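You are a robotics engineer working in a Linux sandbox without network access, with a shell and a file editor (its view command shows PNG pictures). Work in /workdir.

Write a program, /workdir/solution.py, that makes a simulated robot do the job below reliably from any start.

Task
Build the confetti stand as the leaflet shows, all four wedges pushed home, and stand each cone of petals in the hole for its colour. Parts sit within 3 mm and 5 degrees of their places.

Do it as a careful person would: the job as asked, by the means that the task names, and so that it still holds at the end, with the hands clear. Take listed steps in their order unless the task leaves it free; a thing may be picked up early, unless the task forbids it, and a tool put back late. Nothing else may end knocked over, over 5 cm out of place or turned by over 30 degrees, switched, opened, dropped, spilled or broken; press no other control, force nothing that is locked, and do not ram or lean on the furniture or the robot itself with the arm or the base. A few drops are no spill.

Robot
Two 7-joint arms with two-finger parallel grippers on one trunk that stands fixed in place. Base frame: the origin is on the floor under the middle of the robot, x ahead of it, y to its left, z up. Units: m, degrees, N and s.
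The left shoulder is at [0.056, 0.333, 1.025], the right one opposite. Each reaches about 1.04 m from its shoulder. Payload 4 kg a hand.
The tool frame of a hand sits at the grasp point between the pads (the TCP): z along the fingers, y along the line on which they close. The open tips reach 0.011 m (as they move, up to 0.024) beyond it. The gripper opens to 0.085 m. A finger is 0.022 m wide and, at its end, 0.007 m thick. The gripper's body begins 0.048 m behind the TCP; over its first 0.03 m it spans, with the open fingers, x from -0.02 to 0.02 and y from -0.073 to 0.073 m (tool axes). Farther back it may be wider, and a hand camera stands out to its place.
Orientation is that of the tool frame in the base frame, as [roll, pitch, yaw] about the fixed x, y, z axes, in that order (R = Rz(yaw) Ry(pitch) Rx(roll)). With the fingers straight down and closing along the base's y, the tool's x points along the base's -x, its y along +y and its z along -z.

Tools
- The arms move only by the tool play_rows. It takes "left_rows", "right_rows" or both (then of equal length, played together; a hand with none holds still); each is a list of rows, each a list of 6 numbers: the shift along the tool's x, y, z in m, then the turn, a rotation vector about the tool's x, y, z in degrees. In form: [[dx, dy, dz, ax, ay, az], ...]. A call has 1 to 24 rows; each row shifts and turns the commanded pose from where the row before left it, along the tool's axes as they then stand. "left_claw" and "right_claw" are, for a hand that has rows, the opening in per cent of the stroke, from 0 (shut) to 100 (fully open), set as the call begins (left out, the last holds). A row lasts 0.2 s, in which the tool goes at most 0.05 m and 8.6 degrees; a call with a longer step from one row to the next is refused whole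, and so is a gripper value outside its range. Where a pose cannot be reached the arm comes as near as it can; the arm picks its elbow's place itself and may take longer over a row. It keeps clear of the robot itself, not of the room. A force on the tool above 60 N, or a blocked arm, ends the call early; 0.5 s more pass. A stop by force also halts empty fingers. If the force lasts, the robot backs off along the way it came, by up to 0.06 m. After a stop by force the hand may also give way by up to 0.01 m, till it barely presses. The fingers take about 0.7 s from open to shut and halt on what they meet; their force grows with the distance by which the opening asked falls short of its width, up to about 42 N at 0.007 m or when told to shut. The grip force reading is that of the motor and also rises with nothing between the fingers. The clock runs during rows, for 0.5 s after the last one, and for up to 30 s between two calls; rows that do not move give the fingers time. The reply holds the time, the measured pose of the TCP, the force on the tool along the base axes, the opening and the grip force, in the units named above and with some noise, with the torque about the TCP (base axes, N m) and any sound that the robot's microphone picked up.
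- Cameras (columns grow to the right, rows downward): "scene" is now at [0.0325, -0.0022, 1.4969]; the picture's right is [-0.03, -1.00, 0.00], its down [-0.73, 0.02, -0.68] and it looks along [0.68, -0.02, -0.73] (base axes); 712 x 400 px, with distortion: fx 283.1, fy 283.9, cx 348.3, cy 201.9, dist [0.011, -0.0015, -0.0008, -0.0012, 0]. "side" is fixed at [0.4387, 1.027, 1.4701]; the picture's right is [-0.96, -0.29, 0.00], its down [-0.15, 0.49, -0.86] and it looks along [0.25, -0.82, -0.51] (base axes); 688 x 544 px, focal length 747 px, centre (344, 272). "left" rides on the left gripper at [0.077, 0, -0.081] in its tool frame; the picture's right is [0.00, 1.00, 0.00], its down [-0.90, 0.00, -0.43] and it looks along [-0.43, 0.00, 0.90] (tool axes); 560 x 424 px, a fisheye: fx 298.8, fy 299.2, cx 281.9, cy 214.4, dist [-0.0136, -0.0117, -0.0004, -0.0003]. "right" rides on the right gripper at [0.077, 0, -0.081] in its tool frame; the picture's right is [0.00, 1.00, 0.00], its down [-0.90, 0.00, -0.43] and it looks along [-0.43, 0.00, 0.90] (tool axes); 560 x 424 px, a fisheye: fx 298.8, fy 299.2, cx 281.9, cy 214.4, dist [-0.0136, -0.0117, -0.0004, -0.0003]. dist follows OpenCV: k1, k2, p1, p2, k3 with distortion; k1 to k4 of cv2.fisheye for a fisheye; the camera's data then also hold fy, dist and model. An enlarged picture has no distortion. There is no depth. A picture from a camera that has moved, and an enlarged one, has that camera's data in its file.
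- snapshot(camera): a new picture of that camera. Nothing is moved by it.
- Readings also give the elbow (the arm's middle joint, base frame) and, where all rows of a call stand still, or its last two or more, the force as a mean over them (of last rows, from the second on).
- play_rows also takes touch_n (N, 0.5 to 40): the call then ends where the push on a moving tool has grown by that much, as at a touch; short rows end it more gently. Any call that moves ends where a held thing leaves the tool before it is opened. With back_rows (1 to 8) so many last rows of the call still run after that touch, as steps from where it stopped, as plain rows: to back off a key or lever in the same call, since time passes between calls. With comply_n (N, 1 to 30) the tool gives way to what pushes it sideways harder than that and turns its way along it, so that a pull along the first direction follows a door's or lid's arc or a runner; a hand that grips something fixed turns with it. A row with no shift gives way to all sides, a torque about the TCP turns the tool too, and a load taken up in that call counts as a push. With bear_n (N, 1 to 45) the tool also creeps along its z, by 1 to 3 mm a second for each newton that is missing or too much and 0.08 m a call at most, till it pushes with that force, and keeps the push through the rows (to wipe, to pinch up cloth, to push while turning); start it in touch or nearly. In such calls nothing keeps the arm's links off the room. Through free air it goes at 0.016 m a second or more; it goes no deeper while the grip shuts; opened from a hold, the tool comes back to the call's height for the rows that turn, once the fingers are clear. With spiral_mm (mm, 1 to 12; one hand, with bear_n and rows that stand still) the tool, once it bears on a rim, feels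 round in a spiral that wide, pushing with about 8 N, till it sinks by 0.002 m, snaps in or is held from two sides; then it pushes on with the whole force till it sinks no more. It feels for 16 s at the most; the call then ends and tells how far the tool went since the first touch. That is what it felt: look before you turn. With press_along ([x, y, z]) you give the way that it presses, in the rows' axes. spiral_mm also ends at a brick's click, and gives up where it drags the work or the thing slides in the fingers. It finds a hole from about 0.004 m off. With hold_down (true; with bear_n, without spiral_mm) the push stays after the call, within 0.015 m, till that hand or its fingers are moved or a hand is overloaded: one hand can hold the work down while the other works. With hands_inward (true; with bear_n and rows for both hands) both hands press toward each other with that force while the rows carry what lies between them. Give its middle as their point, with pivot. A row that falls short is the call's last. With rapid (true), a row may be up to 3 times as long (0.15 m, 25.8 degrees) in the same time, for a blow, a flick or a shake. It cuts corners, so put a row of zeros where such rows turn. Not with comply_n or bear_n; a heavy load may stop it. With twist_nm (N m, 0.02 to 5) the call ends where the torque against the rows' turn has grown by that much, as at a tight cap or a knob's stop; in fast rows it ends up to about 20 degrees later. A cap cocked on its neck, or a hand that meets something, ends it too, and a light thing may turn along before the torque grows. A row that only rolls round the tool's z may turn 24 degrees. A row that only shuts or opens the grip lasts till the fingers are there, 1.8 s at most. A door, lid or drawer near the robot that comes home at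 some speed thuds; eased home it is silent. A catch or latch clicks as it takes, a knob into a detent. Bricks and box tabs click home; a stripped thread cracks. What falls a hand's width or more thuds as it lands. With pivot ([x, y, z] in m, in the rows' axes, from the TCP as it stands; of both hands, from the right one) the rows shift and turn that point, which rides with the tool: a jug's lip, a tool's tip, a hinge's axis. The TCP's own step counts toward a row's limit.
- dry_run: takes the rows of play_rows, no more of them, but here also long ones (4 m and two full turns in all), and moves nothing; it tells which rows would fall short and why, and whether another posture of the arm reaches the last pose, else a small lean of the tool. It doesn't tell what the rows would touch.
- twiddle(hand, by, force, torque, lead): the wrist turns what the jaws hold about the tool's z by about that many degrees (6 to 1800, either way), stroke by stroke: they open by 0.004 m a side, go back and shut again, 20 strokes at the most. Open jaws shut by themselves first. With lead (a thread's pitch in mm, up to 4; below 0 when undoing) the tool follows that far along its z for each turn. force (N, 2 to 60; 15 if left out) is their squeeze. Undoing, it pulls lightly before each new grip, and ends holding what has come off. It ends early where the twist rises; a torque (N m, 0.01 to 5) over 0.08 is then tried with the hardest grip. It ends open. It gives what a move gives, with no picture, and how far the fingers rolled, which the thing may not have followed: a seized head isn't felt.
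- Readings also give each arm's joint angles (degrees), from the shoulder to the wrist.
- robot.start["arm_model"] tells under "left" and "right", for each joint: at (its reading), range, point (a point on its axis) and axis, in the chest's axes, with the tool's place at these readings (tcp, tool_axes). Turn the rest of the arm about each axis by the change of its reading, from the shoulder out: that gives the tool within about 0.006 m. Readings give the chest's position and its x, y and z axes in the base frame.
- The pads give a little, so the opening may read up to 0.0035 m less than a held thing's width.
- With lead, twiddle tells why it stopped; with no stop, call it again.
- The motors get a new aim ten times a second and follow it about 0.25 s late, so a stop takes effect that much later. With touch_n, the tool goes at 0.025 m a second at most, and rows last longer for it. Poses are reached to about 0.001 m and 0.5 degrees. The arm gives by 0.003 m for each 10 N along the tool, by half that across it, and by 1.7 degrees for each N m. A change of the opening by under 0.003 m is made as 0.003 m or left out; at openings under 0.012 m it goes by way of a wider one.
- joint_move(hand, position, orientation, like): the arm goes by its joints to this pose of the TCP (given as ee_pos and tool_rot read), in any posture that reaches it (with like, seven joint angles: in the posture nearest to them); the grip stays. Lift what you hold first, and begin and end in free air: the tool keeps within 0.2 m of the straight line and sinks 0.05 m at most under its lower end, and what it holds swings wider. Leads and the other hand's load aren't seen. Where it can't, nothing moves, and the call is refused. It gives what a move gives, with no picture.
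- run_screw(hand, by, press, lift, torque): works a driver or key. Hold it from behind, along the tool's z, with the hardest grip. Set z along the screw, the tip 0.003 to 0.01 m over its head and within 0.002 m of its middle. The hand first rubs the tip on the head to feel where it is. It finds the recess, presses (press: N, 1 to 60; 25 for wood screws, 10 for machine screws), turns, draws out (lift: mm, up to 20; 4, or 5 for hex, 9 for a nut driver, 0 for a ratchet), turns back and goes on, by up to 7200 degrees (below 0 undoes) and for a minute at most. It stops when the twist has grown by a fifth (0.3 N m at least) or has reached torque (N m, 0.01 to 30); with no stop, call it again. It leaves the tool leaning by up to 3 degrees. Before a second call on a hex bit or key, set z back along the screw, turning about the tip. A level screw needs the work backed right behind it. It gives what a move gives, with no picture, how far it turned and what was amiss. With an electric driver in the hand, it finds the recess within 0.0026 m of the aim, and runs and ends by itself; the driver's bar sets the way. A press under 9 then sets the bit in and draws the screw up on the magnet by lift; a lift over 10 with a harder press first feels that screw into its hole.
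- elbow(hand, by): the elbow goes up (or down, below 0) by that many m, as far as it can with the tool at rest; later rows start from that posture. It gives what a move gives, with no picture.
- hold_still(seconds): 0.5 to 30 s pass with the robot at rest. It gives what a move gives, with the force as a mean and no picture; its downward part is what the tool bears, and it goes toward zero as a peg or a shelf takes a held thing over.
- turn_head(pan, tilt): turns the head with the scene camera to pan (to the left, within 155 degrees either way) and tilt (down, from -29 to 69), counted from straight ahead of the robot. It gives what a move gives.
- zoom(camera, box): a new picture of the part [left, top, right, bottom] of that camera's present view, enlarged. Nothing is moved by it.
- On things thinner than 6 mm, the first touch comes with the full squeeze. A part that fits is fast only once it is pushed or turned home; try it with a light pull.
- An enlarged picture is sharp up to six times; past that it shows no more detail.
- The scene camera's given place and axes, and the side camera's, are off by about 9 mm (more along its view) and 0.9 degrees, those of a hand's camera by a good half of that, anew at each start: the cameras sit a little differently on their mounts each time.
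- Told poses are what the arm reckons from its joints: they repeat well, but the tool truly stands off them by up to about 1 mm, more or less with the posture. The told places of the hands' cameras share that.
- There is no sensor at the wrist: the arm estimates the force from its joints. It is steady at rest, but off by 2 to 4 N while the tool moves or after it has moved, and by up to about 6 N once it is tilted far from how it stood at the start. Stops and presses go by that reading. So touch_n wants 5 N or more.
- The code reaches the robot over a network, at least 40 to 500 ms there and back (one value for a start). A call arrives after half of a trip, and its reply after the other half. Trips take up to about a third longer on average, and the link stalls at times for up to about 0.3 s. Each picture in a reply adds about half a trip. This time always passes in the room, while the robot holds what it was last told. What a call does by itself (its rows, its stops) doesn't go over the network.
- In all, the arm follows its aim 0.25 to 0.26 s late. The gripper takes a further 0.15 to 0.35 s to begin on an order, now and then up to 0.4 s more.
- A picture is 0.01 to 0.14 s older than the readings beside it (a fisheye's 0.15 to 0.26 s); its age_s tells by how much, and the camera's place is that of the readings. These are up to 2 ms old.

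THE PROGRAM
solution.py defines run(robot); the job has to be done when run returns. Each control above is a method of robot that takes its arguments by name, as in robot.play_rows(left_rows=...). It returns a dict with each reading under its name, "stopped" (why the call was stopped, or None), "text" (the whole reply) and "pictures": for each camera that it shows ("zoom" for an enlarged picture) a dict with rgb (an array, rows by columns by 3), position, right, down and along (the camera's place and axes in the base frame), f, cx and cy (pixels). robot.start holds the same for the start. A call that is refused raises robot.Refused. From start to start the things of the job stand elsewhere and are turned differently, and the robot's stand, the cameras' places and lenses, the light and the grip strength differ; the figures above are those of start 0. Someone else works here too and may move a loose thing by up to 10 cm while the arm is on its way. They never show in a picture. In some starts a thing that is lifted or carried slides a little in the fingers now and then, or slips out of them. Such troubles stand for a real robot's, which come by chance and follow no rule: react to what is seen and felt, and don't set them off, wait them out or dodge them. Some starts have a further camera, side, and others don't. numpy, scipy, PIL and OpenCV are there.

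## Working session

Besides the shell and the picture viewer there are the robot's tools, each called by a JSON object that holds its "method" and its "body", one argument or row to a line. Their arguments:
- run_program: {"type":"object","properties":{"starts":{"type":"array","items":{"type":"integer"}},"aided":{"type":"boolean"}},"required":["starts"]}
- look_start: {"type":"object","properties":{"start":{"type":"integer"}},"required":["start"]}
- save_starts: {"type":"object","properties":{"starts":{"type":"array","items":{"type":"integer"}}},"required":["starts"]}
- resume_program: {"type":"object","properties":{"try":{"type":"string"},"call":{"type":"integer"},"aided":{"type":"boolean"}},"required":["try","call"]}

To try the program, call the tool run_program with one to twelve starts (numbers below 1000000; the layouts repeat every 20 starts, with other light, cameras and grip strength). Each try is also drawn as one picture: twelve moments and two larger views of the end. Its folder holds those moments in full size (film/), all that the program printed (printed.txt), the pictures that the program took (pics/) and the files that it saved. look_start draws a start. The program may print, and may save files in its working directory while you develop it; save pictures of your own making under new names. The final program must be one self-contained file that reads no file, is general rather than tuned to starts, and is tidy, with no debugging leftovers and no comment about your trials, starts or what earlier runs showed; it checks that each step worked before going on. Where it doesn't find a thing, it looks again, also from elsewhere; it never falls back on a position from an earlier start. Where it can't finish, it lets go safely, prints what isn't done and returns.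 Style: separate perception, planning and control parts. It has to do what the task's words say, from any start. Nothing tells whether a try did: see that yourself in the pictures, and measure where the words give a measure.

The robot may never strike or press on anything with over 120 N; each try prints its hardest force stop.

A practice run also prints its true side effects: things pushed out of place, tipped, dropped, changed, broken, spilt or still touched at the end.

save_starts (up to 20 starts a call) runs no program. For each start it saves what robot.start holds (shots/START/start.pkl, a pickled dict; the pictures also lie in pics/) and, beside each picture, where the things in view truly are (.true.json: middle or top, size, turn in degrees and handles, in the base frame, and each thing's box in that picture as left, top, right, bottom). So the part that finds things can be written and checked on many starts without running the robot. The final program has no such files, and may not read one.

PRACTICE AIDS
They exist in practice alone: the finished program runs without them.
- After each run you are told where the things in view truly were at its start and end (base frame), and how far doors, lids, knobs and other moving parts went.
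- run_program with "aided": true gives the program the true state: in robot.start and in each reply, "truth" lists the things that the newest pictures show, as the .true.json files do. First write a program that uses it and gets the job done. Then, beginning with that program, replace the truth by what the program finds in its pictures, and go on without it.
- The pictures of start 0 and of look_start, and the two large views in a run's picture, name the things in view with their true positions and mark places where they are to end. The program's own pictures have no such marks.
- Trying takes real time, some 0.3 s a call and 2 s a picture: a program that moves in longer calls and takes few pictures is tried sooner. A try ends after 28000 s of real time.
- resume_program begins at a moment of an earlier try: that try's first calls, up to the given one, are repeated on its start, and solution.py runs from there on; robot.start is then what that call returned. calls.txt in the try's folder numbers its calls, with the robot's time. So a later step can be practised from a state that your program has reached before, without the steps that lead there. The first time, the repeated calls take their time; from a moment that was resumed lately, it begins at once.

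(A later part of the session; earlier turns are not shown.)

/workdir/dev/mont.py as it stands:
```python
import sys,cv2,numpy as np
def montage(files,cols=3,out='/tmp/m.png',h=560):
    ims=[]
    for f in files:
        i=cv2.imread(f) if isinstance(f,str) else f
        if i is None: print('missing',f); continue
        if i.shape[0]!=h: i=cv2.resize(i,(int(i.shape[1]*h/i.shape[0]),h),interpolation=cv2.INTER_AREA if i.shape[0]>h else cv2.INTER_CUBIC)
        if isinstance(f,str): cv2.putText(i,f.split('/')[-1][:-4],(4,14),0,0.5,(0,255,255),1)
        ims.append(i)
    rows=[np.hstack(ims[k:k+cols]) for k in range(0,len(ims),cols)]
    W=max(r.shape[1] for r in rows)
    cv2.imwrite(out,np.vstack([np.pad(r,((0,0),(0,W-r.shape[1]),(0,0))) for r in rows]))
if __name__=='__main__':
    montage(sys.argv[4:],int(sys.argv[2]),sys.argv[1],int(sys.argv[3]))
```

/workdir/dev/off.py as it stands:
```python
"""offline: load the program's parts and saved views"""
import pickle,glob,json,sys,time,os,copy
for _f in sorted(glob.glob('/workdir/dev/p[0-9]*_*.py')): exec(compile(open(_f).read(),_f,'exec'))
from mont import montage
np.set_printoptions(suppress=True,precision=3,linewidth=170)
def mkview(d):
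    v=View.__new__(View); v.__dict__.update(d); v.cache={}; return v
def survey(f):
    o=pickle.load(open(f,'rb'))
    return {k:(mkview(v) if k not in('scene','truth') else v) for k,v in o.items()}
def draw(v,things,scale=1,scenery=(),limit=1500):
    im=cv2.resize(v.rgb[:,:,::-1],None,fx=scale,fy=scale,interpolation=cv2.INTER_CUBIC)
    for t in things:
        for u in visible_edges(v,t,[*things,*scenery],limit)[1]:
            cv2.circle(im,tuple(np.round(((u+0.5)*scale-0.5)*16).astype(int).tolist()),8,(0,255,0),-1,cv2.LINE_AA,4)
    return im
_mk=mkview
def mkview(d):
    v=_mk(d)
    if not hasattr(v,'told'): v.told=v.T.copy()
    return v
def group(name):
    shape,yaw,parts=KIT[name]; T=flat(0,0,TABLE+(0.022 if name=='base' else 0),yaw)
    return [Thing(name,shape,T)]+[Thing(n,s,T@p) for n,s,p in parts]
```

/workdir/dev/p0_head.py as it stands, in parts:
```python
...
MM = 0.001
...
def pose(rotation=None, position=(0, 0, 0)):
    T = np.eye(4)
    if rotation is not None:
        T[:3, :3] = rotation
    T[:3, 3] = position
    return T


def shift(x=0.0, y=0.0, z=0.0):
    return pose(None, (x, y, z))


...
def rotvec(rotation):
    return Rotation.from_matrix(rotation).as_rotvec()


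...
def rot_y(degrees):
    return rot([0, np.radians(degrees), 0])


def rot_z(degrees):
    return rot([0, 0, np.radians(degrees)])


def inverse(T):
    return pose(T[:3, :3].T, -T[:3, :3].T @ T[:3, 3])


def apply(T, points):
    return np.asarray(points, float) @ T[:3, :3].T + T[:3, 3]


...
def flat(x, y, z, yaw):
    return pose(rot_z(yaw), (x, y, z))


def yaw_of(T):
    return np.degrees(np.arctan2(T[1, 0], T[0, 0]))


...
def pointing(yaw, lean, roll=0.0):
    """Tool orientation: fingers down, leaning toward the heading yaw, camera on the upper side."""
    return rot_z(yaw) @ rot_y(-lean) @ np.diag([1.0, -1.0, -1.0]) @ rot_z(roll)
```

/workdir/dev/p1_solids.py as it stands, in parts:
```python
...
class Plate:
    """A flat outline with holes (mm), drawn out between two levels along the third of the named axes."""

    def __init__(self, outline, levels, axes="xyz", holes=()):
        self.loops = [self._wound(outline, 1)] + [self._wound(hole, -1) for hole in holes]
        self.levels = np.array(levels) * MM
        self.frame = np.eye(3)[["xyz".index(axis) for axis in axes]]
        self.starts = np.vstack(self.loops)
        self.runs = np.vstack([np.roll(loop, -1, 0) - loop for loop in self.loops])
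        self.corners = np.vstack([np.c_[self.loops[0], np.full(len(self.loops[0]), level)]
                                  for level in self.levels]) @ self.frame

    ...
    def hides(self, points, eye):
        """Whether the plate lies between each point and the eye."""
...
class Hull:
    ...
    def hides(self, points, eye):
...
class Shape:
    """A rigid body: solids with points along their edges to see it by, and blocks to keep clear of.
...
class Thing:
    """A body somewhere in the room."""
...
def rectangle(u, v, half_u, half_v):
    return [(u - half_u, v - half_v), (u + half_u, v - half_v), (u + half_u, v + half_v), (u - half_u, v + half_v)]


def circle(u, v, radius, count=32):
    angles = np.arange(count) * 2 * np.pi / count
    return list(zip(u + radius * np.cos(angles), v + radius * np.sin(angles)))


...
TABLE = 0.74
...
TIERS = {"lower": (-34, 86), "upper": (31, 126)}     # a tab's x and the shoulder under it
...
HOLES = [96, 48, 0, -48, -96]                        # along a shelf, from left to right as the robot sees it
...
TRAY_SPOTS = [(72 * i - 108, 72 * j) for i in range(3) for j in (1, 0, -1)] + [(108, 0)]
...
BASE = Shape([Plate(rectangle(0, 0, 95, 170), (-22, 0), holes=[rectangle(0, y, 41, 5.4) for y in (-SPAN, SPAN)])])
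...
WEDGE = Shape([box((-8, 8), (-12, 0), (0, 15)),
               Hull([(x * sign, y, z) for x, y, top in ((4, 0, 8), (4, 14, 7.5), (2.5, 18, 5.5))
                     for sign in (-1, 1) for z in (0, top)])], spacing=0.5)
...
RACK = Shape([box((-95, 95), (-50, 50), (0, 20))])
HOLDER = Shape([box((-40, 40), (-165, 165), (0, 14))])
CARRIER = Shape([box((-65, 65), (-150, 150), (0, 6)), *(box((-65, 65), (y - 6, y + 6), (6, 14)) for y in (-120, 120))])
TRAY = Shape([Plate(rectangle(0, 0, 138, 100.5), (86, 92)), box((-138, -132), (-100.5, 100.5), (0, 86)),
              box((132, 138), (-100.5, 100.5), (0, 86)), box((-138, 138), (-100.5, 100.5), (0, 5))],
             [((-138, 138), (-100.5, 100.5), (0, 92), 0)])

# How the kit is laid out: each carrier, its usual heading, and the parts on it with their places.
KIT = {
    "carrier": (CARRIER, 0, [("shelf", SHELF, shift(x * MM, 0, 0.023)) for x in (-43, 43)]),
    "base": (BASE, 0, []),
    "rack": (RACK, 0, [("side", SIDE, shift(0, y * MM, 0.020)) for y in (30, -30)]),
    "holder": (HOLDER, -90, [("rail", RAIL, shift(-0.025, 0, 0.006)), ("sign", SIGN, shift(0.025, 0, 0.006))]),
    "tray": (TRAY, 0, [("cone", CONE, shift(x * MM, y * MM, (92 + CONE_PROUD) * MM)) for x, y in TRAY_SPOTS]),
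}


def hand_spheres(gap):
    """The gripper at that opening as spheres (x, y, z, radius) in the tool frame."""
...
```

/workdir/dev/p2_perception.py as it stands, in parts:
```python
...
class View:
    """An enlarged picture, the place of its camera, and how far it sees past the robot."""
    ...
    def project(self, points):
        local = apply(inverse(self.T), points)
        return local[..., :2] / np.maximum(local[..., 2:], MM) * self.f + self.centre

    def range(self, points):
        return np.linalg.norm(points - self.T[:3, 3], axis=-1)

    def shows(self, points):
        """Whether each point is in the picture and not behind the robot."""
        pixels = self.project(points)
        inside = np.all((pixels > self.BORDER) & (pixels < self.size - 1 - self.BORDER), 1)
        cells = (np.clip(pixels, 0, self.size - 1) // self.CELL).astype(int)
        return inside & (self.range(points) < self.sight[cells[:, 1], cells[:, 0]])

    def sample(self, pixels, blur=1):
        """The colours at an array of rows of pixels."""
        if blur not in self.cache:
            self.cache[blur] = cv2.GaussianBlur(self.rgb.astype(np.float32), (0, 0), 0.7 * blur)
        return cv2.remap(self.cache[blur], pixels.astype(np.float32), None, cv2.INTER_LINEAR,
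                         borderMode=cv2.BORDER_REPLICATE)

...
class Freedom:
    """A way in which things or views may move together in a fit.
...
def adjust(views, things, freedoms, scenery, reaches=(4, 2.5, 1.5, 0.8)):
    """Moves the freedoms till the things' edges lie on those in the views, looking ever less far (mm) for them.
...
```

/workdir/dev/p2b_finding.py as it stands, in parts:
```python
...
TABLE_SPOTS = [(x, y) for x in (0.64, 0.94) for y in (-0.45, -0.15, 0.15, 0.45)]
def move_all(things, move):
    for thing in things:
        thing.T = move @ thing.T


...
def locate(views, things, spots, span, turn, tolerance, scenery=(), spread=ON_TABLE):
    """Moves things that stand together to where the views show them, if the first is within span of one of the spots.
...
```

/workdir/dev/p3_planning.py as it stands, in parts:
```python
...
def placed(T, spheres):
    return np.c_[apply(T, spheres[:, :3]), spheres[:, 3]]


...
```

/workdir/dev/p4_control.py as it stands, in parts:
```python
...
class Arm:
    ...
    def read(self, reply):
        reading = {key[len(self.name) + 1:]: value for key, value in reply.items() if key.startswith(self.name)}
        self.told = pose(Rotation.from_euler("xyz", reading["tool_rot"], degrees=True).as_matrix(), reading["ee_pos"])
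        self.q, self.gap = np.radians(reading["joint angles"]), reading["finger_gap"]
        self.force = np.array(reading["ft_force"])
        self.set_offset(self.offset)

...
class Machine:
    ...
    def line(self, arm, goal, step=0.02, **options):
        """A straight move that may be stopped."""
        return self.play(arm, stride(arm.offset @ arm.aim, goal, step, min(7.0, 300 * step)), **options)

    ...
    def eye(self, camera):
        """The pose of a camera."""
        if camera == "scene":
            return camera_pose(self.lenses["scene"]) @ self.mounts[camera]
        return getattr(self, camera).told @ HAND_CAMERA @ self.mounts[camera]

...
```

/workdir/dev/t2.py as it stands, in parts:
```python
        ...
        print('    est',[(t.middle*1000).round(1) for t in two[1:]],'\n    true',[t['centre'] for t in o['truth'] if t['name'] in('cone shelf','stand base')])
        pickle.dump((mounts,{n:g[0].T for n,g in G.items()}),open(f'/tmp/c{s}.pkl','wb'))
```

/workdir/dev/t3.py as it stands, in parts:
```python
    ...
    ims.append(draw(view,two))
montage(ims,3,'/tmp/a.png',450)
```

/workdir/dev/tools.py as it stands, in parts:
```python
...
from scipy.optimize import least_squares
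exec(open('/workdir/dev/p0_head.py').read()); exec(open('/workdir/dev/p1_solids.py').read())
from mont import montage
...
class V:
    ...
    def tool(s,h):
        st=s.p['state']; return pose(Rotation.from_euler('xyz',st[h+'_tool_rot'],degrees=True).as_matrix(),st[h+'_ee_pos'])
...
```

```bash
cd /workdir/dev; python3 - <<'E'
s=open('p0_head.py').read()
s=s.replace("    return pose(T[:3, :3].T, -T[:3, :3].T @ T[:3, 3])","    return np.linalg.inv(T)")
open('p0_head.py','w').write(s)
E
python3 t2.py 0 1 2 3; python3 -c "
import pickle;from off import *
c=pickle.load(open('cal004.pkl','rb'))
for k in 'rl': T=c[k]; print(k,np.r_[T[:3,3]*1000,np.degrees(rotvec(T[:3,:3]))].round(2))"
```

```text
0 0123 0.84 4.2s ('s', array([-1.35, -6.07,  2.94,  0.24, -0.17, -0.18])) ('r', array([-0.91, -5.43, 10.  , -0.08, -0.2 , -0.  ])) ('l', array([ 1.54,  5.11, -1.58, -0.45, -0.25, -0.34]))
    est [array([532.3, -20. , 758.6]), array([618.2, -25.3, 758.6]), array([778.1, -18.8, 751. ])] 
    true [[0.778, -0.018, 0.751], [0.532, -0.019, 0.758], [0.618, -0.025, 0.758]]
0 013 0.83 3.1s ('s', array([-1.86, -6.15,  3.02,  0.23, -0.13, -0.14])) ('r', array([-1.1 , -5.41, 10.07, -0.07, -0.19,  0.05])) ('l', array([ 1.32,  5.03, -1.52, -0.46, -0.21, -0.29]))
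0 023 0.83 3.1s ('s', array([-0.74, -6.17,  3.03,  0.23, -0.2 , -0.21])) ('r', array([-0.59, -5.47, 10.1 , -0.08, -0.21, -0.05])) ('l', array([ 1.59,  4.74, -1.58, -0.48, -0.28, -0.38]))
1 0123 0.84 3.9s ('s', array([ 5.14, -7.51, -7.99, -0.31, -0.2 , -0.14])) ('r', array([-4.37, -1.66,  6.06,  0.29, -0.37, -0.58])) ('l', array([ 0.68, -0.48,  2.75,  0.07, -0.35,  0.19]))
    est [array([539.1, -33.6, 758.7]), array([625.1, -36.6, 758.7]), array([792.9, -15.1, 751. ])] 
    true [[0.793, -0.015, 0.751], [0.54, -0.034, 0.758], [0.626, -0.037, 0.758]]
1 013 0.83 3.0s ('s', array([ 5.29, -7.5 , -7.95, -0.31, -0.21, -0.15])) ('r', array([-4.27, -1.7 ,  6.09,  0.29, -0.4 , -0.59])) ('l', array([ 0.62, -0.46,  2.8 ,  0.09, -0.34,  0.17]))
1 023 0.82 2.9s ('s', array([ 5.35, -7.72, -7.85, -0.32, -0.21, -0.14])) ('r', array([-4.12, -1.69,  6.17,  0.3 , -0.36, -0.58])) ('l', array([ 0.55, -0.68,  2.79,  0.06, -0.35,  0.18]))
2 0123 0.85 4.0s ('s', array([ 1.34,  3.33, -3.25, -0.43, -0.52, -0.45])) ('r', array([ 0.82, -3.08,  0.27,  0.71, -0.16,  0.11])) ('l', array([ 2.71, -1.66, -0.69, -0.18,  0.21, -0.01]))
    est [array([542.3, -47.6, 758.6]), array([628.3, -46.7, 758.7]), array([780.9, -11.5, 751. ])] 
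    true [[0.781, -0.011, 0.751], [0.542, -0.048, 0.758], [0.628, -0.047, 0.758]]
2 013 0.85 2.9s ('s', array([ 0.52,  3.43, -3.26, -0.43, -0.47, -0.41])) ('r', array([ 0.52, -2.89,  0.3 ,  0.73, -0.14,  0.17])) ('l', array([ 2.43, -1.64, -0.68, -0.2 ,  0.24,  0.04]))
2 023 0.84 3.1s ('s', array([ 1.8 ,  3.38, -3.26, -0.43, -0.55, -0.46])) ('r', array([ 1.12, -3.16,  0.23,  0.71, -0.16,  0.11])) ('l', array([ 2.81, -2.04, -0.72, -0.18,  0.19, -0.03]))
3 0123 0.84 3.4s ('s', array([-11.61,   5.83,   3.55,  -0.24,  -0.21,   0.35])) ('r', array([-5.01, -0.19, -5.  , -0.12, -0.02,  0.08])) ('l', array([ 0.78,  0.22,  6.34,  0.21, -0.19, -0.11]))
    est [array([528.9,   0. , 758.6]), array([614.9,   2.2, 758.7]), array([784.4, -19.4, 751. ])] 
    true [[0.783, -0.019, 0.751], [0.528, 0.0, 0.758], [0.614, 0.003, 0.758]]
3 013 0.83 2.5s ('s', array([-10.9 ,   5.79,   3.57,  -0.24,  -0.26,   0.31])) ('r', array([-4.91, -0.19, -4.95, -0.13, -0.05,  0.02])) ('l', array([ 1.03,  0.26,  6.33,  0.23, -0.24, -0.19]))
3 023 0.82 2.5s ('s', array([-11.32,   5.72,   3.59,  -0.24,  -0.2 ,   0.37])) ('r', array([-4.89,  0.03, -4.9 , -0.11, -0.03,  0.1 ])) ('l', array([ 0.55, -0.22,  6.47,  0.23, -0.15, -0.08]))
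r [-0.61 -5.53 10.12 -0.12 -0.23  0.02]
l [ 1.61  5.7  -1.3  -0.42 -0.19 -0.34]
```

```bash
cd /workdir/dev; cat >> off.py <<'E'
def six(T): return np.r_[T[:3,3]*1000,np.degrees(rotvec(T[:3,:3]))].round(2)
def calibrated(s,run='009'):
    o=survey(f'/workdir/runs/{run}_start{s}/survey.pkl'); m,Ts=pickle.load(open(f'/tmp/c{s}.pkl','rb')); G={}
    for k,v in o.items():
        if isinstance(v,View): v.T=v.told@m[v.camera]
    for n in KIT:
        G[n]=group(n); move_all(G[n],Ts[n]@inverse(G[n][0].T))
    return o,G
def ortho(v,T,lo,hi,res,axes='xy',val=0):
    a,b=['xyz'.index(k) for k in axes]; c=3-a-b
    U,W=np.meshgrid(np.arange(lo[0],hi[0],res if hi[0]>lo[0] else -res),np.arange(hi[1],lo[1],-res))
    P=np.zeros(U.shape+(3,)); P[...,a]=U;P[...,b]=W;P[...,c]=val
    uv=v.project(apply(T,P*MM)).astype(np.float32)
    return cv2.remap(v.rgb,uv,None,cv2.INTER_CUBIC)[:,:,::-1].copy()
def grid(im,lo,hi,res,step,lab=2):
    o=im.copy()
    for u in np.arange(np.ceil(lo[0]/step)*step,hi[0],step): x=int(round((u-lo[0])/res)); cv2.line(o,(x,0),(x,im.shape[0]),(255,255,0),1)
    for w in np.arange(np.ceil(lo[1]/step)*step,hi[1],step): y=int(round((hi[1]-w)/res)); cv2.line(o,(0,y),(im.shape[1],y),(255,255,0),1)
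    o=cv2.addWeighted(o,0.25,im,0.75,0)
    for u in np.arange(np.ceil(lo[0]/step/lab)*step*lab,hi[0],step*lab): cv2.putText(o,'%g'%u,(int((u-lo[0])/res)-8,12),0,0.4,(0,0,255),1)
    for w in np.arange(np.ceil(lo[1]/step/lab)*step*lab,hi[1],step*lab): cv2.putText(o,'%g'%w,(2,int((hi[1]-w)/res)+4),0,0.4,(0,0,255),1)
    return o
E
python3 - <<'E'
from off import *
ims=[]
for s in (1,3):
    o,G=calibrated(s)
    for k in('leaf','hleaf'):
        im=o[k].rgb[:,:,::-1].copy()
        for x in range(0,im.shape[1],50): cv2.putText(im,str(x),(x,10),0,0.35,(0,0,255),1); cv2.line(im,(x,0),(x,im.shape[0]),(255,200,0),1)
        for y in range(0,im.shape[0],50): cv2.putText(im,str(y),(0,y),0,0.35,(0,0,255),1); cv2.line(im,(0,y),(im.shape[1],y),(255,200,0),1)
        ims.append(im)
    break
h=560; cv2.imwrite('/tmp/a.png',np.hstack([np.pad(i,((0,h-i.shape[0]),(0,0),(0,0))) for i in ims]))
E
```

```text
(no output)
```

View /tmp/a.png

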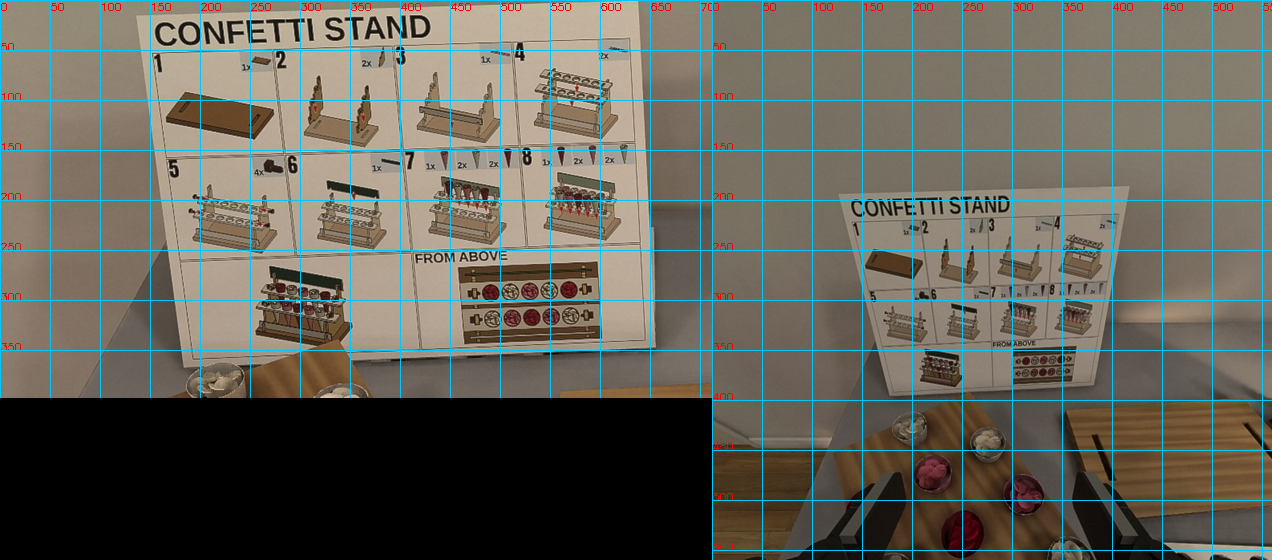

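```bash
cd /workdir/dev; python3 - <<'E'
from off import *
from scipy.optimize import least_squares
o,G=calibrated(1)
obs=[(o['leaf'],[(1,1,137,15),(1,0,184,367),(-1,0,655,348)]),(o['hleaf'],[(1,1,127,194),(-1,1,418,186),(-1,0,382,385),(1,0,176,396)])]
def sheet(x): return flat(x[0],x[1],x[2],x[3])@pose(rot_y(x[4]))
def res(x): return np.concatenate([v.project(apply(sheet(x),[0,a*x[5]/2,b*x[6]]))-(u,w) for v,l in obs for a,b,u,w in l])
r=least_squares(res,[0.9,0.3,0.745,0,20,0.4,0.28]); print(r.x,r.fun)
x=r.x; T=sheet(x)@pose(rot_z(-90))   # local x to the right, z up
im=ortho(o['leaf'],T,(-220,-10),(220,310),0.35,'xz')
cv2.imwrite('/tmp/a.png',grid(im,(-220,-10),(220,310),0.35,10))
E
```

```text
[ 0.934  0.295  0.747  3.689 30.414  0.42   0.3  ] [ 0.516  0.754 -0.711  0.143  0.34   0.319 -0.332 -0.76  -0.401 -0.299 -0.22  -0.209  0.836 -0.932]
```

View /tmp/a.png

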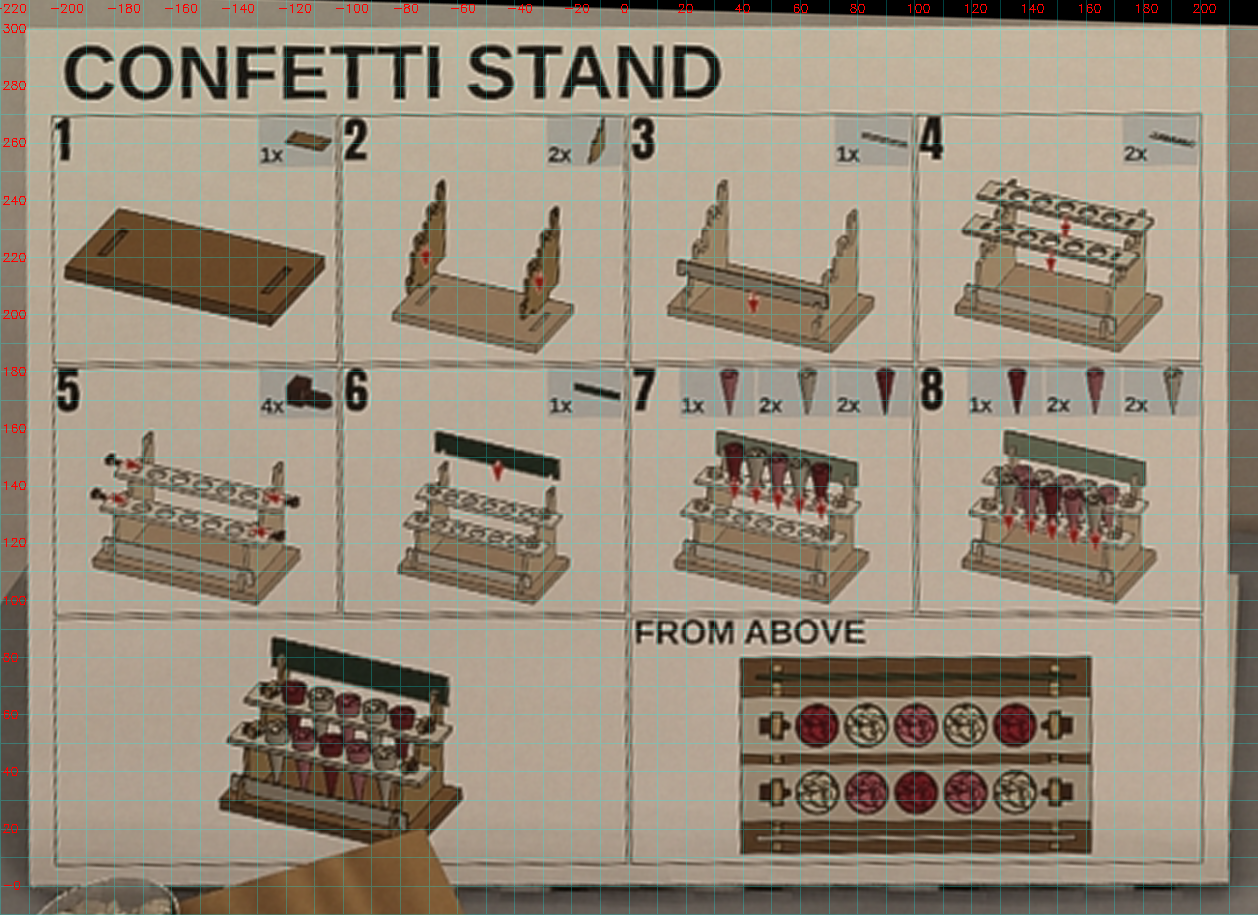

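```bash
cd /workdir/dev; python3 - <<'E'
s=open('p1_solids.py').read()
s=s.replace('''    """A flat outline with holes (mm), drawn out between two levels along the third of the named axes."""
''','''    """A flat outline with holes (mm), drawn out between two levels along the third axis (by names, or as rows)."""
''').replace('''        self.frame = np.eye(3)[["xyz".index(axis) for axis in axes]]
''','''        self.frame = np.eye(3)[["xyz".index(axis) for axis in axes]] if isinstance(axes, str) else axes
''')
s=s.replace('''
# How the kit is laid out''','''
# The leaflet leans back on its foot. Its last panel shows the stand from above, here with the panel's middle and scale.
SHEET_AXES = np.array([[0, -1, 0], [0, 0, 1], [-1, 0, 0]]) @ rot_y(30).T
PLAN_MIDDLE, PLAN_SCALE = np.array([100.6, 45.2]), 0.361
LEAFLET = Shape([Plate(rectangle(0, 150, 210, 150), (-0.2, 0), SHEET_AXES,
                       [rectangle(*PLAN_MIDDLE, 170 * PLAN_SCALE, 95 * PLAN_SCALE),
                        *(rectangle(u, v, 49.8, 43) for u in (-151, -50.3, 50.3, 151) for v in (138.5, 226))])],
                [((25 * k, 165), (-210, 210), (-7, 44 * (k + 1)), 0) for k in range(6)], spacing=4)

# How the kit is laid out''')
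s=s.replace('''# How the kit is laid out: each carrier, its usual heading, and the parts on it with their places.
KIT = {
    "carrier": (CARRIER, 0, [''','''# How the kit is laid out: each carrier, its height over the table, its usual heading, and the parts on it.
KIT = {
    "carrier": (CARRIER, 0, 0, [''').replace('"base": (BASE, 0, []),','"base": (BASE, 0.022, 0, []),').replace('(RACK, 0, [','(RACK, 0, 0, [').replace('(HOLDER, -90, [','(HOLDER, 0, -90, [').replace('(TRAY, 0, [','(TRAY, 0, 0, [').replace('''for x, y in TRAY_SPOTS]),
}''','''for x, y in TRAY_SPOTS]),
    "leaflet": (LEAFLET, 0.007, 0, []),
}''')
open('p1_solids.py','w').write(s)
s=open('off.py').read()
s=s.replace("shape,yaw,parts=KIT[name]; T=flat(0,0,TABLE+(0.022 if name=='base' else 0),yaw)","shape,h,yaw,parts=KIT[name]; T=flat(0,0,TABLE+h,yaw)").replace("        G[n]=group(n); move_all(G[n],Ts[n]@inverse(G[n][0].T))","        G[n]=group(n)\n        if n in Ts: move_all(G[n],Ts[n]@inverse(G[n][0].T))")
open('off.py','w').write(s)
E
cat >> p2b_finding.py <<'E'


def wedge_spots(view, scenery):
    """The middles of the small red-brown patches on the free table top, the likeliest first."""
    cell = 1.5 * MM
    xs, ys = np.meshgrid(np.arange(0.47, 1.1, cell), np.arange(-0.6, 0.6, cell))
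    points = np.stack([xs, ys, np.full_like(xs, TABLE + 0.007)], -1)
    colours = np.log(view.sample(view.project(points)) + 12)
    shown = view.shows(points.reshape(-1, 3)).reshape(xs.shape)
    redness = colours[..., 0] - colours[..., 1]
    redness -= np.percentile(redness[shown], 15)
    patch = shown & (redness > 0.2)
    inner = points[patch]
    patch[patch] = ~np.any([thing.shape.hides(thing.T, inner, view.T[:3, 3]) for thing in scenery], 0)
    patch = cv2.morphologyEx(patch.astype(np.uint8), cv2.MORPH_OPEN, np.ones((4, 4)))
    count, labels = cv2.connectedComponents(patch)
    areas = np.bincount(labels.ravel()) * (cell / MM) ** 2
    oddness = np.abs(np.log(areas / 520))
    return [points[labels == k].mean(0) for k in np.argsort(oddness) if k and oddness[k] < 1.2]


def mean_colour(view, T, radius, scenery):
    """The colour of a disc in the xy plane of T, or None where the view doesn't show it."""
    disc = apply(T, [(*point, 0) for share in (0.3, 0.65, 1) for point in circle(0, 0, radius * share, 16)])
    if not view.shows(disc).all() or any(thing.shape.hides(thing.T, disc, view.T[:3, 3]).any() for thing in scenery):
        return None
    return view.sample(view.project(disc)[None])[0].mean(0)


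def sort_colours(colours):
    """Names each colour red, pink or white by how pale it is among the others; None if they don't fall into three."""
    if any(colour is None for colour in colours):
        return None
    paleness = np.array([colour[1] / colour[0] for colour in colours])
    ordered = np.sort(paleness)
    gaps = np.diff(ordered)
    widest = np.argsort(-gaps)
    if gaps[widest[1]] < 1.5 * gaps[widest[2]]:
        return None
    return [("red", "pink", "white")[np.sum(value > ordered[widest[:2]])] for value in paleness]


def read_leaflet(view, leaflet, scenery):
    """The colour that the leaflet's view from above gives for each hole, by (tier, y)."""
    holes = [(tier, y) for tier in TIERS for y in HOLES]
    spots = [np.r_[PLAN_MIDDLE + PLAN_SCALE * np.array([-y, TIERS[tier][0]]), 1] * MM for tier, y in holes]
    names = sort_colours([mean_colour(view, leaflet.T @ pose(SHEET_AXES.T) @ shift(*spot), 0.005, scenery)
                          for spot in spots])
    return names and dict(zip(holes, names))


def read_cones(view, cones):
    names = sort_colours([mean_colour(view, cone.T, 0.012, []) for cone in cones])
    return names and dict(zip(cones, names))
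E
cat > t4.py <<'E'
from off import *
ims=[]; allw={}
for s in map(int,sys.argv[1:]):
    o,G=calibrated(s)
    for n in ('rack','holder','tray','leaflet'):
        t=time.time(); g=G[n]=group(n)
        sh=locate([o['table']],g,TABLE_SPOTS,0.16,45,0.008)
        print(s,n,'%.2f'%sh,g[0].T[:3,3],'%.1f'%yaw_of(g[0].T),'%.1fs'%(time.time()-t))
    al=[t for g in G.values() for t in g]
    L=G['leaflet'][0]; print(adjust([o['leaf'],o['hleaf']],[L],[Freedom([L],(5,5,3,0.5,0.5,2))],al,(2,1.5,1)).values(),six(L.T))
    for k in('leaf','hleaf','table'): print(k,''.join(v[0] for v in (read_leaflet(o[k],L,G['tray']) or {}).values()),end='  ')
    for k in('tray','htray','table'): print(k,''.join(v[0] for v in (read_cones(o[k],G['tray'][1:]) or {}).values()),end='  ')
    print(); print(np.sort([c[1]/c[0] for c in [mean_colour(o['tray'],c.T,0.012,[]) for c in G['tray'][1:]]]))
    t=time.time(); sp=wedge_spots(o['table'],al); print(np.array(sp)[:,:2].tolist(),time.time()-t); W=[]
    for p in sp:
        t=time.time(); w=Thing('wedge',WEDGE,flat(0,0,TABLE,0)); sh=locate([o['wedges']],[w],[p],0.01,180,0.002,al)
        print('  wedge %.2f'%sh,w.middle,'%.1f'%yaw_of(w.T),'%.1fs'%(time.time()-t)); W.append(w)
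    print([(t['centre'],t['yaw']-90) for t in o['truth'] if 'wedge' in t['name']]); allw[s]=[w.T for w in W]
    ims+=[draw(o['wedges'],W),draw(o['hwedges'],W),draw(o['leaf'],[L])]
    pickle.dump((pickle.load(open(f'/tmp/c{s}.pkl','rb'))[0],{n:g[0].T for n,g in G.items()}),open(f'/tmp/c{s}.pkl','wb'))
pickle.dump(allw,open('/tmp/w.pkl','wb'))
montage(ims[:6],3,'/tmp/a.png',420)
E
python3 t4.py 0 1 2 3
```

```text
0 rack 0.74 [ 0.739 -0.28   0.74 ] -4.4 4.8s
0 holder 0.66 [ 0.698 -0.441  0.74 ] -99.2 3.1s
0 tray 0.74 [0.681 0.325 0.74 ] 13.5 7.2s
0 leaflet 0.66 [0.912 0.27  0.747] -2.3 8.6s
dict_values([(np.float32(0.71656895), 792)]) [910.69 269.97 747.79   0.06   0.35  -1.92]
leaf wprpwrwpwr  hleaf wprpwrwpwr  table wprpwrwpwr  tray rpwwrprpww  htray rpwwrprpww  table rpwwrprpww  
[0.06  0.063 0.1   0.428 0.434 0.448 0.863 0.863 0.863 0.866]
[[0.7879939759036149, -0.1541566265060398], [0.5214752475247517, -0.30077227722773375], [0.7864444444444448, 0.1191944444444179], [0.5383265306122447, -0.06728571428573371], [0.5805952380952386, -0.24701587301588693], [1.0954679144385013, -0.49240909090909557], [0.5353315217391303, -0.11562228260871314], [0.5359016393442622, -0.23716393442624295], [0.5441546961325968, 0.030928176795557306], [0.6350685714285718, 0.07350857142854707], [0.6280892857142857, -0.023803571428592213], [1.026706586826349, 0.1961946107784147], [0.5630632530120485, -0.3009578313253121], [0.6309066265060242, 0.024813253012025648], [0.5468220858895709, 0.08045705521469926], [0.6256297468354429, -0.07208544303799368], [0.5758328729281766, 0.5938922651933246], [0.5763979591836743, -0.15858163265307745], [0.5930528169014089, 0.11543661971828413], [0.6215681818181814, -0.12125000000001714], [0.5404318181818188, -0.016250000000021064], [0.9988319327731096, 0.2189747899159367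], [0.9585042372881363, 0.17720338983048006], [0.996371794871795, 0.1450641025640761], [0.7442300613496925, 0.2428957055214419], [0.9974166666666667, 0.18208333333330506], [0.9581728971962625, 0.15958878504670132], [0.9591701030927846, 0.19521649484533263]] 0.2768735885620117
  wedge 0.00 [ 0.775 -0.17   0.747] 170.1 0.2s
  wedge 0.75 [ 0.521 -0.299  0.747] 12.8 0.4s
  wedge 0.00 [0.774 0.104 0.747] 170.1 0.0s
  wedge 0.00 [ 0.525 -0.083  0.747] 170.1 0.0s
  wedge 0.78 [ 0.581 -0.252  0.747] -176.4 0.3s
  wedge 0.00 [ 1.083 -0.508  0.747] 170.1 0.0s
  wedge 0.36 [ 0.545 -0.121  0.747] -50.7 0.3s
  wedge 0.79 [ 0.537 -0.242  0.747] -166.4 0.3s
  wedge 0.00 [0.531 0.016 0.747] 170.1 0.0s
  wedge 0.00 [0.622 0.058 0.747] 170.1 0.0s
  wedge 0.00 [ 0.615 -0.039  0.747] 170.1 0.0s
  wedge 0.00 [1.014 0.181 0.747] 170.1 0.0s
  wedge 0.87 [ 0.565 -0.3    0.748] -25.9 0.3s
  wedge 0.00 [0.618 0.009 0.747] 170.1 0.0s
  wedge 0.00 [0.534 0.065 0.747] 170.1 0.0s
  wedge 0.00 [ 0.613 -0.087  0.747] 170.1 0.0s
  wedge 0.00 [0.563 0.579 0.747] 170.1 0.0s
  wedge 0.60 [ 0.565 -0.151  0.747] 177.2 0.3s
  wedge 0.00 [0.58  0.1   0.747] 170.1 0.0s
  wedge 0.42 [ 0.632 -0.123  0.747] 157.6 0.3s
  wedge 0.00 [ 0.528 -0.032  0.747] 170.1 0.0s
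  wedge 0.00 [0.986 0.204 0.747] 170.1 0.0s
  wedge 0.00 [0.946 0.162 0.747] 170.1 0.0s
  wedge 0.00 [0.983 0.13  0.747] 170.1 0.0s
  wedge 0.00 [0.731 0.228 0.747] 170.1 0.0s
  wedge 0.00 [0.985 0.167 0.747] 170.1 0.0s
  wedge 0.00 [0.945 0.144 0.747] 170.1 0.0s
  wedge 0.00 [0.946 0.18  0.747] 170.1 0.0s
[([0.536, -0.241, 0.747], 12.0), ([0.52, -0.298, 0.747], -166.0), ([0.58, -0.251, 0.747], 2.0), ([0.564, -0.299, 0.747], -204.0)]
1 rack 0.70 [ 0.772 -0.278  0.74 ] 3.2 4.7s
1 holder 0.77 [ 0.71  -0.444  0.74 ] -92.6 3.1s
1 tray 0.70 [0.686 0.346 0.74 ] 31.6 7.2s
1 leaflet 0.55 [0.935 0.296 0.747] 3.4 8.5s
dict_values([(np.float32(0.7725549), 794)]) [932.77 296.1  748.25  -0.33   0.6    3.42]
leaf wprpwrwpwr  hleaf wprpwrwpwr  table wprpwrwpwr  tray rpwwrprpww  htray rpwwrprpww  table rpwwrprpww  
[0.062 0.063 0.097 0.434 0.437 0.452 0.87  0.87  0.873 0.877]
[[0.6385852017937227, -0.29048206278028], [0.5964937499999999, -0.3659187500000079], [0.6331522727272734, -0.3531477272727353], [0.8138267326732679, -0.1494876237623925], [0.5429104477611938, -0.25304477611941545], [0.6398852459016398, 0.06203278688522201], [0.7896331058020483, 0.12201194539246529], [0.5502166666666667, 0.017233333333311063], [0.5470454545454545, -0.08112784090910961], [0.561418181818182, 0.59372727272723], [0.6376524390243905, 0.012749999999977888], [0.587712500000001, -0.17126250000001605], [0.63318125, -0.13305937500001702], [0.633685064935065, -0.0845844155844342], [0.5968585526315792, 0.10252302631576389], [0.9932064343163547, 0.2048243967828136], [0.5470071942446048, -0.1319568345323912], [1.035300000000001, 0.17461111111108288], [0.599311111111111, 0.5947222222221802], [0.6347631578947368, -0.036033834586486506], [1.030250000000001, 0.2482499999999701], [1.0329285714285723, 0.21101785714282736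], [0.5502909090909099, 0.06767727272724872], [1.0641875000000007, 0.18039583333330517], [0.5107083333333337, 0.5949999999999576]] 0.2852017879486084
  wedge 0.81 [ 0.638 -0.295  0.747] -177.8 0.4s
  wedge 0.75 [ 0.596 -0.364  0.747] 2.8 0.3s
  wedge 0.71 [ 0.634 -0.351  0.747] -16.5 0.4s
  wedge 0.00 [ 0.801 -0.165  0.747] 170.1 0.0s
  wedge 0.76 [ 0.544 -0.258  0.747] -161.7 0.3s
  wedge 0.00 [0.627 0.047 0.747] 170.1 0.0s
  wedge 0.00 [0.777 0.107 0.747] 170.1 0.0s
  wedge 0.00 [0.537 0.002 0.747] 170.1 0.0s
  wedge 0.00 [ 0.534 -0.096  0.747] 170.1 0.1s
  wedge 0.00 [0.549 0.578 0.747] 170.1 0.0s
  wedge 0.00 [ 0.625 -0.003  0.747] 170.1 0.0s
  wedge 0.61 [ 0.576 -0.164  0.747] 179.1 0.3s
  wedge 0.43 [ 0.644 -0.132  0.747] -9.8 0.3s
  wedge 0.00 [ 0.621 -0.1    0.747] 170.1 0.0s
  wedge 0.00 [0.584 0.087 0.747] 170.1 0.0s
  wedge 0.00 [0.98  0.189 0.747] 170.1 0.0s
  wedge 0.52 [ 0.557 -0.127  0.748] -171.7 0.3s
  wedge 0.00 [1.022 0.159 0.747] 170.1 0.0s
  wedge 0.00 [0.586 0.579 0.747] 170.1 0.0s
  wedge 0.00 [ 0.622 -0.051  0.747] 170.1 0.0s
  wedge 0.00 [1.017 0.233 0.747] 170.1 0.0s
  wedge 0.00 [1.02  0.196 0.747] 170.1 0.0s
  wedge 0.00 [0.537 0.052 0.747] 170.1 0.0s
  wedge 0.00 [1.051 0.165 0.747] 170.1 0.0s
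  wedge 0.00 [0.498 0.58  0.747] 170.1 0.0s
[([0.639, -0.295, 0.747], 1.0), ([0.596, -0.363, 0.747], -176.0), ([0.544, -0.258, 0.747], 18.0), ([0.634, -0.351, 0.747], -194.0)]
2 rack 0.73 [ 0.773 -0.281  0.74 ] 5.1 4.4s
2 holder 0.76 [ 0.669 -0.43   0.74 ] -98.2 2.9s
2 tray 0.79 [0.671 0.334 0.74 ] 22.6 6.9s
2 leaflet 0.68 [0.954 0.203 0.747] 0.6 7.4s
dict_values([(np.float32(0.80751956), 800)]) [951.96 203.83 748.51   0.29   0.23   1.04]
leaf wprpwrwpwr  hleaf wprpwrwpwr  table wprpwrwpwr  tray rpwwrprpww  htray rpwwrprpww  table rpwwrprpww  
[0.087 0.091 0.123 0.511 0.512 0.524 0.948 0.948 0.948 0.949]
[[0.7938175675675678, -0.14638513513515142], [0.5532202970297029, -0.14501732673268936], [0.5524999999999999, -0.09526485148516631], [0.785050561797753, 0.1261011235954793], [0.6378190954773875, 0.05148241206027789], [0.6385890052356024, 0.002756544502596052], [0.6445675675675681, -0.2990513513513623], [0.5487747252747253, -0.3351346153846262], [0.6390524861878457, -0.0460027624309592], [0.6394396551724142, -0.09482758620691456], [0.5887894736842114, -0.27188596491229144], [0.5564939759036149, 0.5938825301204391], [0.5123818181818177, -0.2508363636363772], [1.049138036809818, 0.07636196319015935], [1.0482264150943414, 0.15004716981129426], [0.5938164556962029, 0.09166139240503848], [0.5515480769230772, 0.004086538461516665], [0.5968835616438357, -0.18249657534248026], [0.5526232876712333, -0.045863013698650104], [0.5489863013698634, 0.0532191780821682], [0.6403586206896554, -0.1433586206896712], [1.008222500000001, 0.10975124999997526], [1.048879032258066, 0.11315322580642585], [0.5943295454545457, 0.5953295454545035], [0.5045529411764708, 0.5941235294117228]] 0.21831822395324707
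  wedge 0.00 [ 0.781 -0.162  0.747] 170.1 0.2s
  wedge 0.39 [ 0.563 -0.146  0.748] 170.9 0.3s
  wedge 0.51 [ 0.553 -0.092  0.748] -74.4 0.2s
  wedge 0.00 [0.772 0.111 0.747] 170.1 0.0s
  wedge 0.00 [0.625 0.036 0.747] 170.1 0.0s
  wedge 0.00 [ 0.626 -0.013  0.747] 170.1 0.0s
  wedge 0.78 [ 0.644 -0.304  0.747] 176.9 0.3s
  wedge 0.79 [ 0.549 -0.334  0.747] -20.4 0.3s
  wedge 0.00 [ 0.626 -0.061  0.747] 170.1 0.0s
  wedge 0.32 [ 0.642 -0.095  0.748] -14.2 0.2s
  wedge 0.88 [ 0.589 -0.271  0.748] -30.4 0.3s
  wedge 0.00 [0.544 0.579 0.747] 170.1 0.0s
  wedge 0.76 [ 0.512 -0.256  0.747] -163.3 0.3s
  wedge 0.00 [1.036 0.061 0.747] 170.1 0.0s
  wedge 0.00 [1.035 0.135 0.747] 170.1 0.0s
  wedge 0.00 [0.581 0.076 0.747] 170.1 0.0s
  wedge 0.00 [ 0.539 -0.011  0.747] 170.1 0.0s
  wedge 0.60 [ 0.585 -0.176  0.747] -179.2 0.2s
  wedge 0.00 [ 0.54  -0.061  0.747] 170.1 0.0s
  wedge 0.00 [0.536 0.038 0.747] 170.1 0.0s
  wedge 0.46 [ 0.649 -0.145  0.748] 169.4 0.3s
  wedge 0.00 [0.995 0.094 0.747] 170.1 0.0s
  wedge 0.00 [1.036 0.098 0.747] 170.1 0.0s
  wedge 0.00 [0.581 0.58  0.747] 170.1 0.0s
  wedge 0.00 [0.492 0.579 0.747] 170.1 0.0s
[([0.512, -0.256, 0.747], 15.0), ([0.549, -0.334, 0.747], -199.0), ([0.643, -0.303, 0.747], -4.0), ([0.589, -0.271, 0.747], -210.0)]
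3 rack 0.73 [ 0.726 -0.273  0.74 ] 6.0 4.4s
3 holder 0.68 [ 0.699 -0.429  0.74 ] -101.6 2.8s
3 tray 0.75 [0.678 0.357 0.74 ] -29.3 6.6s
3 leaflet 0.64 [0.934 0.314 0.747] -0.3 7.5s
dict_values([(np.float32(0.72604966), 797)]) [933.11 314.38 747.56   0.14   0.3    0.32]
leaf wprpwrwpwr  hleaf wprpwrwpwr  table wprpwrwpwr  tray rpwwrprpww  htray rpwwrprpww  table rpwwrprpww  
[0.072 0.073 0.118 0.495 0.496 0.505 0.962 0.963 0.964 0.966]
[[0.7994621212121216, -0.15456818181819812], [0.7864250000000006, 0.11782499999997348], [0.5283093922651931, -0.30251933701658557], [0.5652142857142861, -0.31336607142858236], [0.5764528301886801, -0.24870754716982482], [0.5172302631578947, -0.24065131578948673], [0.6239664429530198, 0.05265100671138583], [0.5780000000000007, 0.1398749999999734], [0.5551086956521745, 0.5941521739130013], [0.6267335766423354, -0.046346715328487116], [0.6227463235294114, 0.10179044117644505], [0.6249398496240598, 0.004466165413512024], [1.0271115384615392, 0.19265769230766408], [0.5358615384615392, 0.05251153846151493], [0.5344648437500007, 0.10044140624997455], [0.6283639999999996, -0.09314400000001831], [0.5852822580645173, -0.13389919354840416], [0.9867066115702479, 0.2234380165288956], [0.5420125000000012, -0.09571250000001799], [1.026689075630253, 0.26662184873946415], [0.9869770642201834, 0.24101834862382326], [0.5363396226415104, 0.0013160377358273597], [1.0266875000000004, 0.22943749999996996], [0.9871210526315787, 0.20537368421049745], [0.5058541666666669, 0.5941041666666245]] 0.25313901901245117
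  wedge 0.00 [ 0.787 -0.17   0.747] 170.1 0.2s
  wedge 0.00 [0.774 0.102 0.747] 170.1 0.0s
  wedge 0.78 [ 0.528 -0.301  0.747] -8.4 0.3s
  wedge 0.75 [ 0.565 -0.311  0.747] -4.1 0.3s
  wedge 0.75 [ 0.575 -0.253  0.747] 172.3 0.3s
  wedge 0.72 [ 0.517 -0.246  0.747] 179.9 0.3s
  wedge 0.00 [0.611 0.037 0.747] 170.1 0.0s
  wedge 0.00 [0.565 0.125 0.747] 170.1 0.0s
  wedge 0.00 [0.542 0.579 0.747] 170.1 0.0s
  wedge 0.00 [ 0.614 -0.062  0.747] 170.1 0.0s
  wedge 0.00 [0.61  0.086 0.747] 170.1 0.0s
  wedge 0.00 [ 0.612 -0.011  0.747] 170.1 0.0s
  wedge 0.00 [1.014 0.177 0.747] 170.1 0.0s
  wedge 0.00 [0.523 0.037 0.747] 170.1 0.0s
  wedge 0.00 [0.522 0.085 0.747] 170.1 0.0s
  wedge 0.52 [ 0.628 -0.096  0.748] 96.7 0.3s
  wedge 0.61 [ 0.575 -0.128  0.747] -175.5 0.3s
  wedge 0.00 [0.974 0.208 0.747] 170.1 0.0s
  wedge 0.53 [ 0.55  -0.101  0.747] -36.2 0.3s
  wedge 0.00 [1.014 0.251 0.747] 170.1 0.0s
  wedge 0.00 [0.974 0.226 0.747] 170.1 0.0s
  wedge 0.00 [ 0.523 -0.014  0.747] 170.1 0.0s
  wedge 0.00 [1.014 0.214 0.747] 170.1 0.0s
  wedge 0.00 [0.974 0.19  0.747] 170.1 0.0s
  wedge 0.00 [0.493 0.579 0.747] 170.1 0.0s
[([0.515, -0.245, 0.747], -2.0), ([0.527, -0.3, 0.747], -186.0), ([0.574, -0.253, 0.747], -8.0), ([0.563, -0.311, 0.747], -182.0)]
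```

```bash
cd /workdir/dev; python3 - <<'E'
s=open('p2b_finding.py').read()
old=s[s.index("    cell = 1.5 * MM\n"):s.index("    patch = cv2.morphologyEx")]
new='''    cell = 1.5 * MM
    xs, ys = np.meshgrid(np.arange(0.48, 1.05, cell), np.arange(-0.57, 0.57, cell))
    points = np.stack([xs, ys, np.full_like(xs, TABLE + 0.007)], -1)
    pixels = view.project(points).astype(np.float32)
    taken = np.zeros(view.rgb.shape[:2], np.uint8)
    for thing in scenery:
        cv2.fillConvexPoly(taken, cv2.convexHull(view.project(thing.corners).round().astype(np.int32)), 1)
    free = view.shows(points.reshape(-1, 3)).reshape(xs.shape) & (cv2.remap(taken, pixels, None, cv2.INTER_NEAREST) == 0)
    colours = np.log(view.sample(pixels) + 12)
    redness = colours[..., 0] - colours[..., 1]
    patch = free & (redness > np.median(redness[free]) + 0.18)
'''
s=s.replace(old,new); open('p2b_finding.py','w').write(s)
s=open('t4.py').read()
s=s.replace("    for n in ('rack','holder','tray','leaflet'):","    for n in ():").replace("print(np.array(sp)[:,:2].tolist(),time.time()-t); ","").replace("    print([(t['centre']","    0 and print([(t['centre']")
open('t4.py','w').write(s)
E
python3 t4.py 0 1 2 3 | grep -v '^leaf\|^dict\|^\['
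cat > t5.py <<'E'
from off import *
from scipy.optimize import least_squares
W=pickle.load(open('/tmp/w.pkl','rb')); cal=pickle.load(open('cal004.pkl','rb'))
def xview(f,C):
    p=pickle.load(open(f,'rb')); st=p['state']; sp=[]
    for h in('left','right'):
        T=pose(Rotation.from_euler('xyz',st[h+'_tool_rot'],degrees=True).as_matrix(),st[h+'_ee_pos']); sp.append(placed(T,hand_spheres(st[h+'_finger_gap'])))
    v=View(p['camera'],p,C,np.vstack(sp)); v.tool=T; v.truth=p['truth']; return v
D='/workdir/runs/007_start0/x_'
pre=xview(D+'wedge_pre.pkl',cal['r']); l0=xview(D+'wedge_l0.pkl',cal['l']); l1=xview(D+'wedge_l1.pkl',cal['l']); held=xview(D+'wedge_held.pkl',cal['r'])
G=pose(rot_z(-90)@pointing(0,35),[0.009,0,0.009])@shift(z=-0.0235); C=inverse(G)@pose(rot_z(90))@shift(y=-0.003)
ims=[]
for v in(l0,l1,held):
    w=Thing('w',WEDGE,v.tool@C); 
    print(adjust([v],[w],[Freedom([w],(3,3,3,1,1,1))],[],(3,2,1,.6)).values(),six(inverse(v.tool@C)@w.T)); ims.append(draw(v,[w]))
o,_=calibrated(1); w=[Thing('w',WEDGE,T) for T in W[1]]; v=o['hwedges']
for x in w: adjust([v],[x],[Freedom([x],(3,3,0.3,0,0,3))],[],(2,1,.6))
for x in w[:3]: ims.append(grid(ortho(v,x.T,(-20,-18),(20,22),40/560,'xy',8),(-20,-18),(20,22),40/560,2))
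for i in range(3): ims[i]=np.clip(255*(ims[i]/255.)**0.55,0,255).astype(np.uint8)
montage(ims,3,'/tmp/a.png',500)
E
python3 t5.py
```

```text
  wedge 0.75 [ 0.521 -0.299  0.747] 12.8 0.4s
  wedge 0.78 [ 0.581 -0.252  0.747] -176.4 0.3s
  wedge 0.79 [ 0.537 -0.242  0.747] -166.4 0.3s
  wedge 0.86 [ 0.565 -0.3    0.748] -25.9 0.3s
  wedge 0.71 [ 0.634 -0.351  0.747] -16.5 0.4s
  wedge 0.81 [ 0.638 -0.295  0.747] -177.8 0.4s
  wedge 0.75 [ 0.596 -0.364  0.747] 2.8 0.3s
  wedge 0.76 [ 0.544 -0.258  0.747] -161.6 0.3s
  wedge 0.79 [ 0.549 -0.334  0.747] -20.4 0.4s
  wedge 0.80 [ 0.644 -0.304  0.747] 177.1 0.3s
  wedge 0.87 [ 0.589 -0.271  0.748] -30.3 0.3s
  wedge 0.75 [ 0.512 -0.256  0.747] -163.4 0.3s
  wedge 0.78 [ 0.528 -0.301  0.747] -8.4 0.4s
  wedge 0.75 [ 0.565 -0.311  0.747] -4.1 0.3s
  wedge 0.75 [ 0.575 -0.253  0.747] 172.3 0.3s
  wedge 0.77 [ 0.517 -0.246  0.747] 178.0 0.3s
dict_values([(np.float32(0.51141864), 183)]) [  0.34 -16.96   7.41   1.04   2.91  -0.37]
dict_values([(np.float32(0.6498608), 308)]) [-5.35 -3.52  2.41  0.35 -0.47 -2.24]
dict_values([(np.float32(0.9895833), 96)]) [-1.64  1.   -1.75  0.38  0.7   0.32]
```

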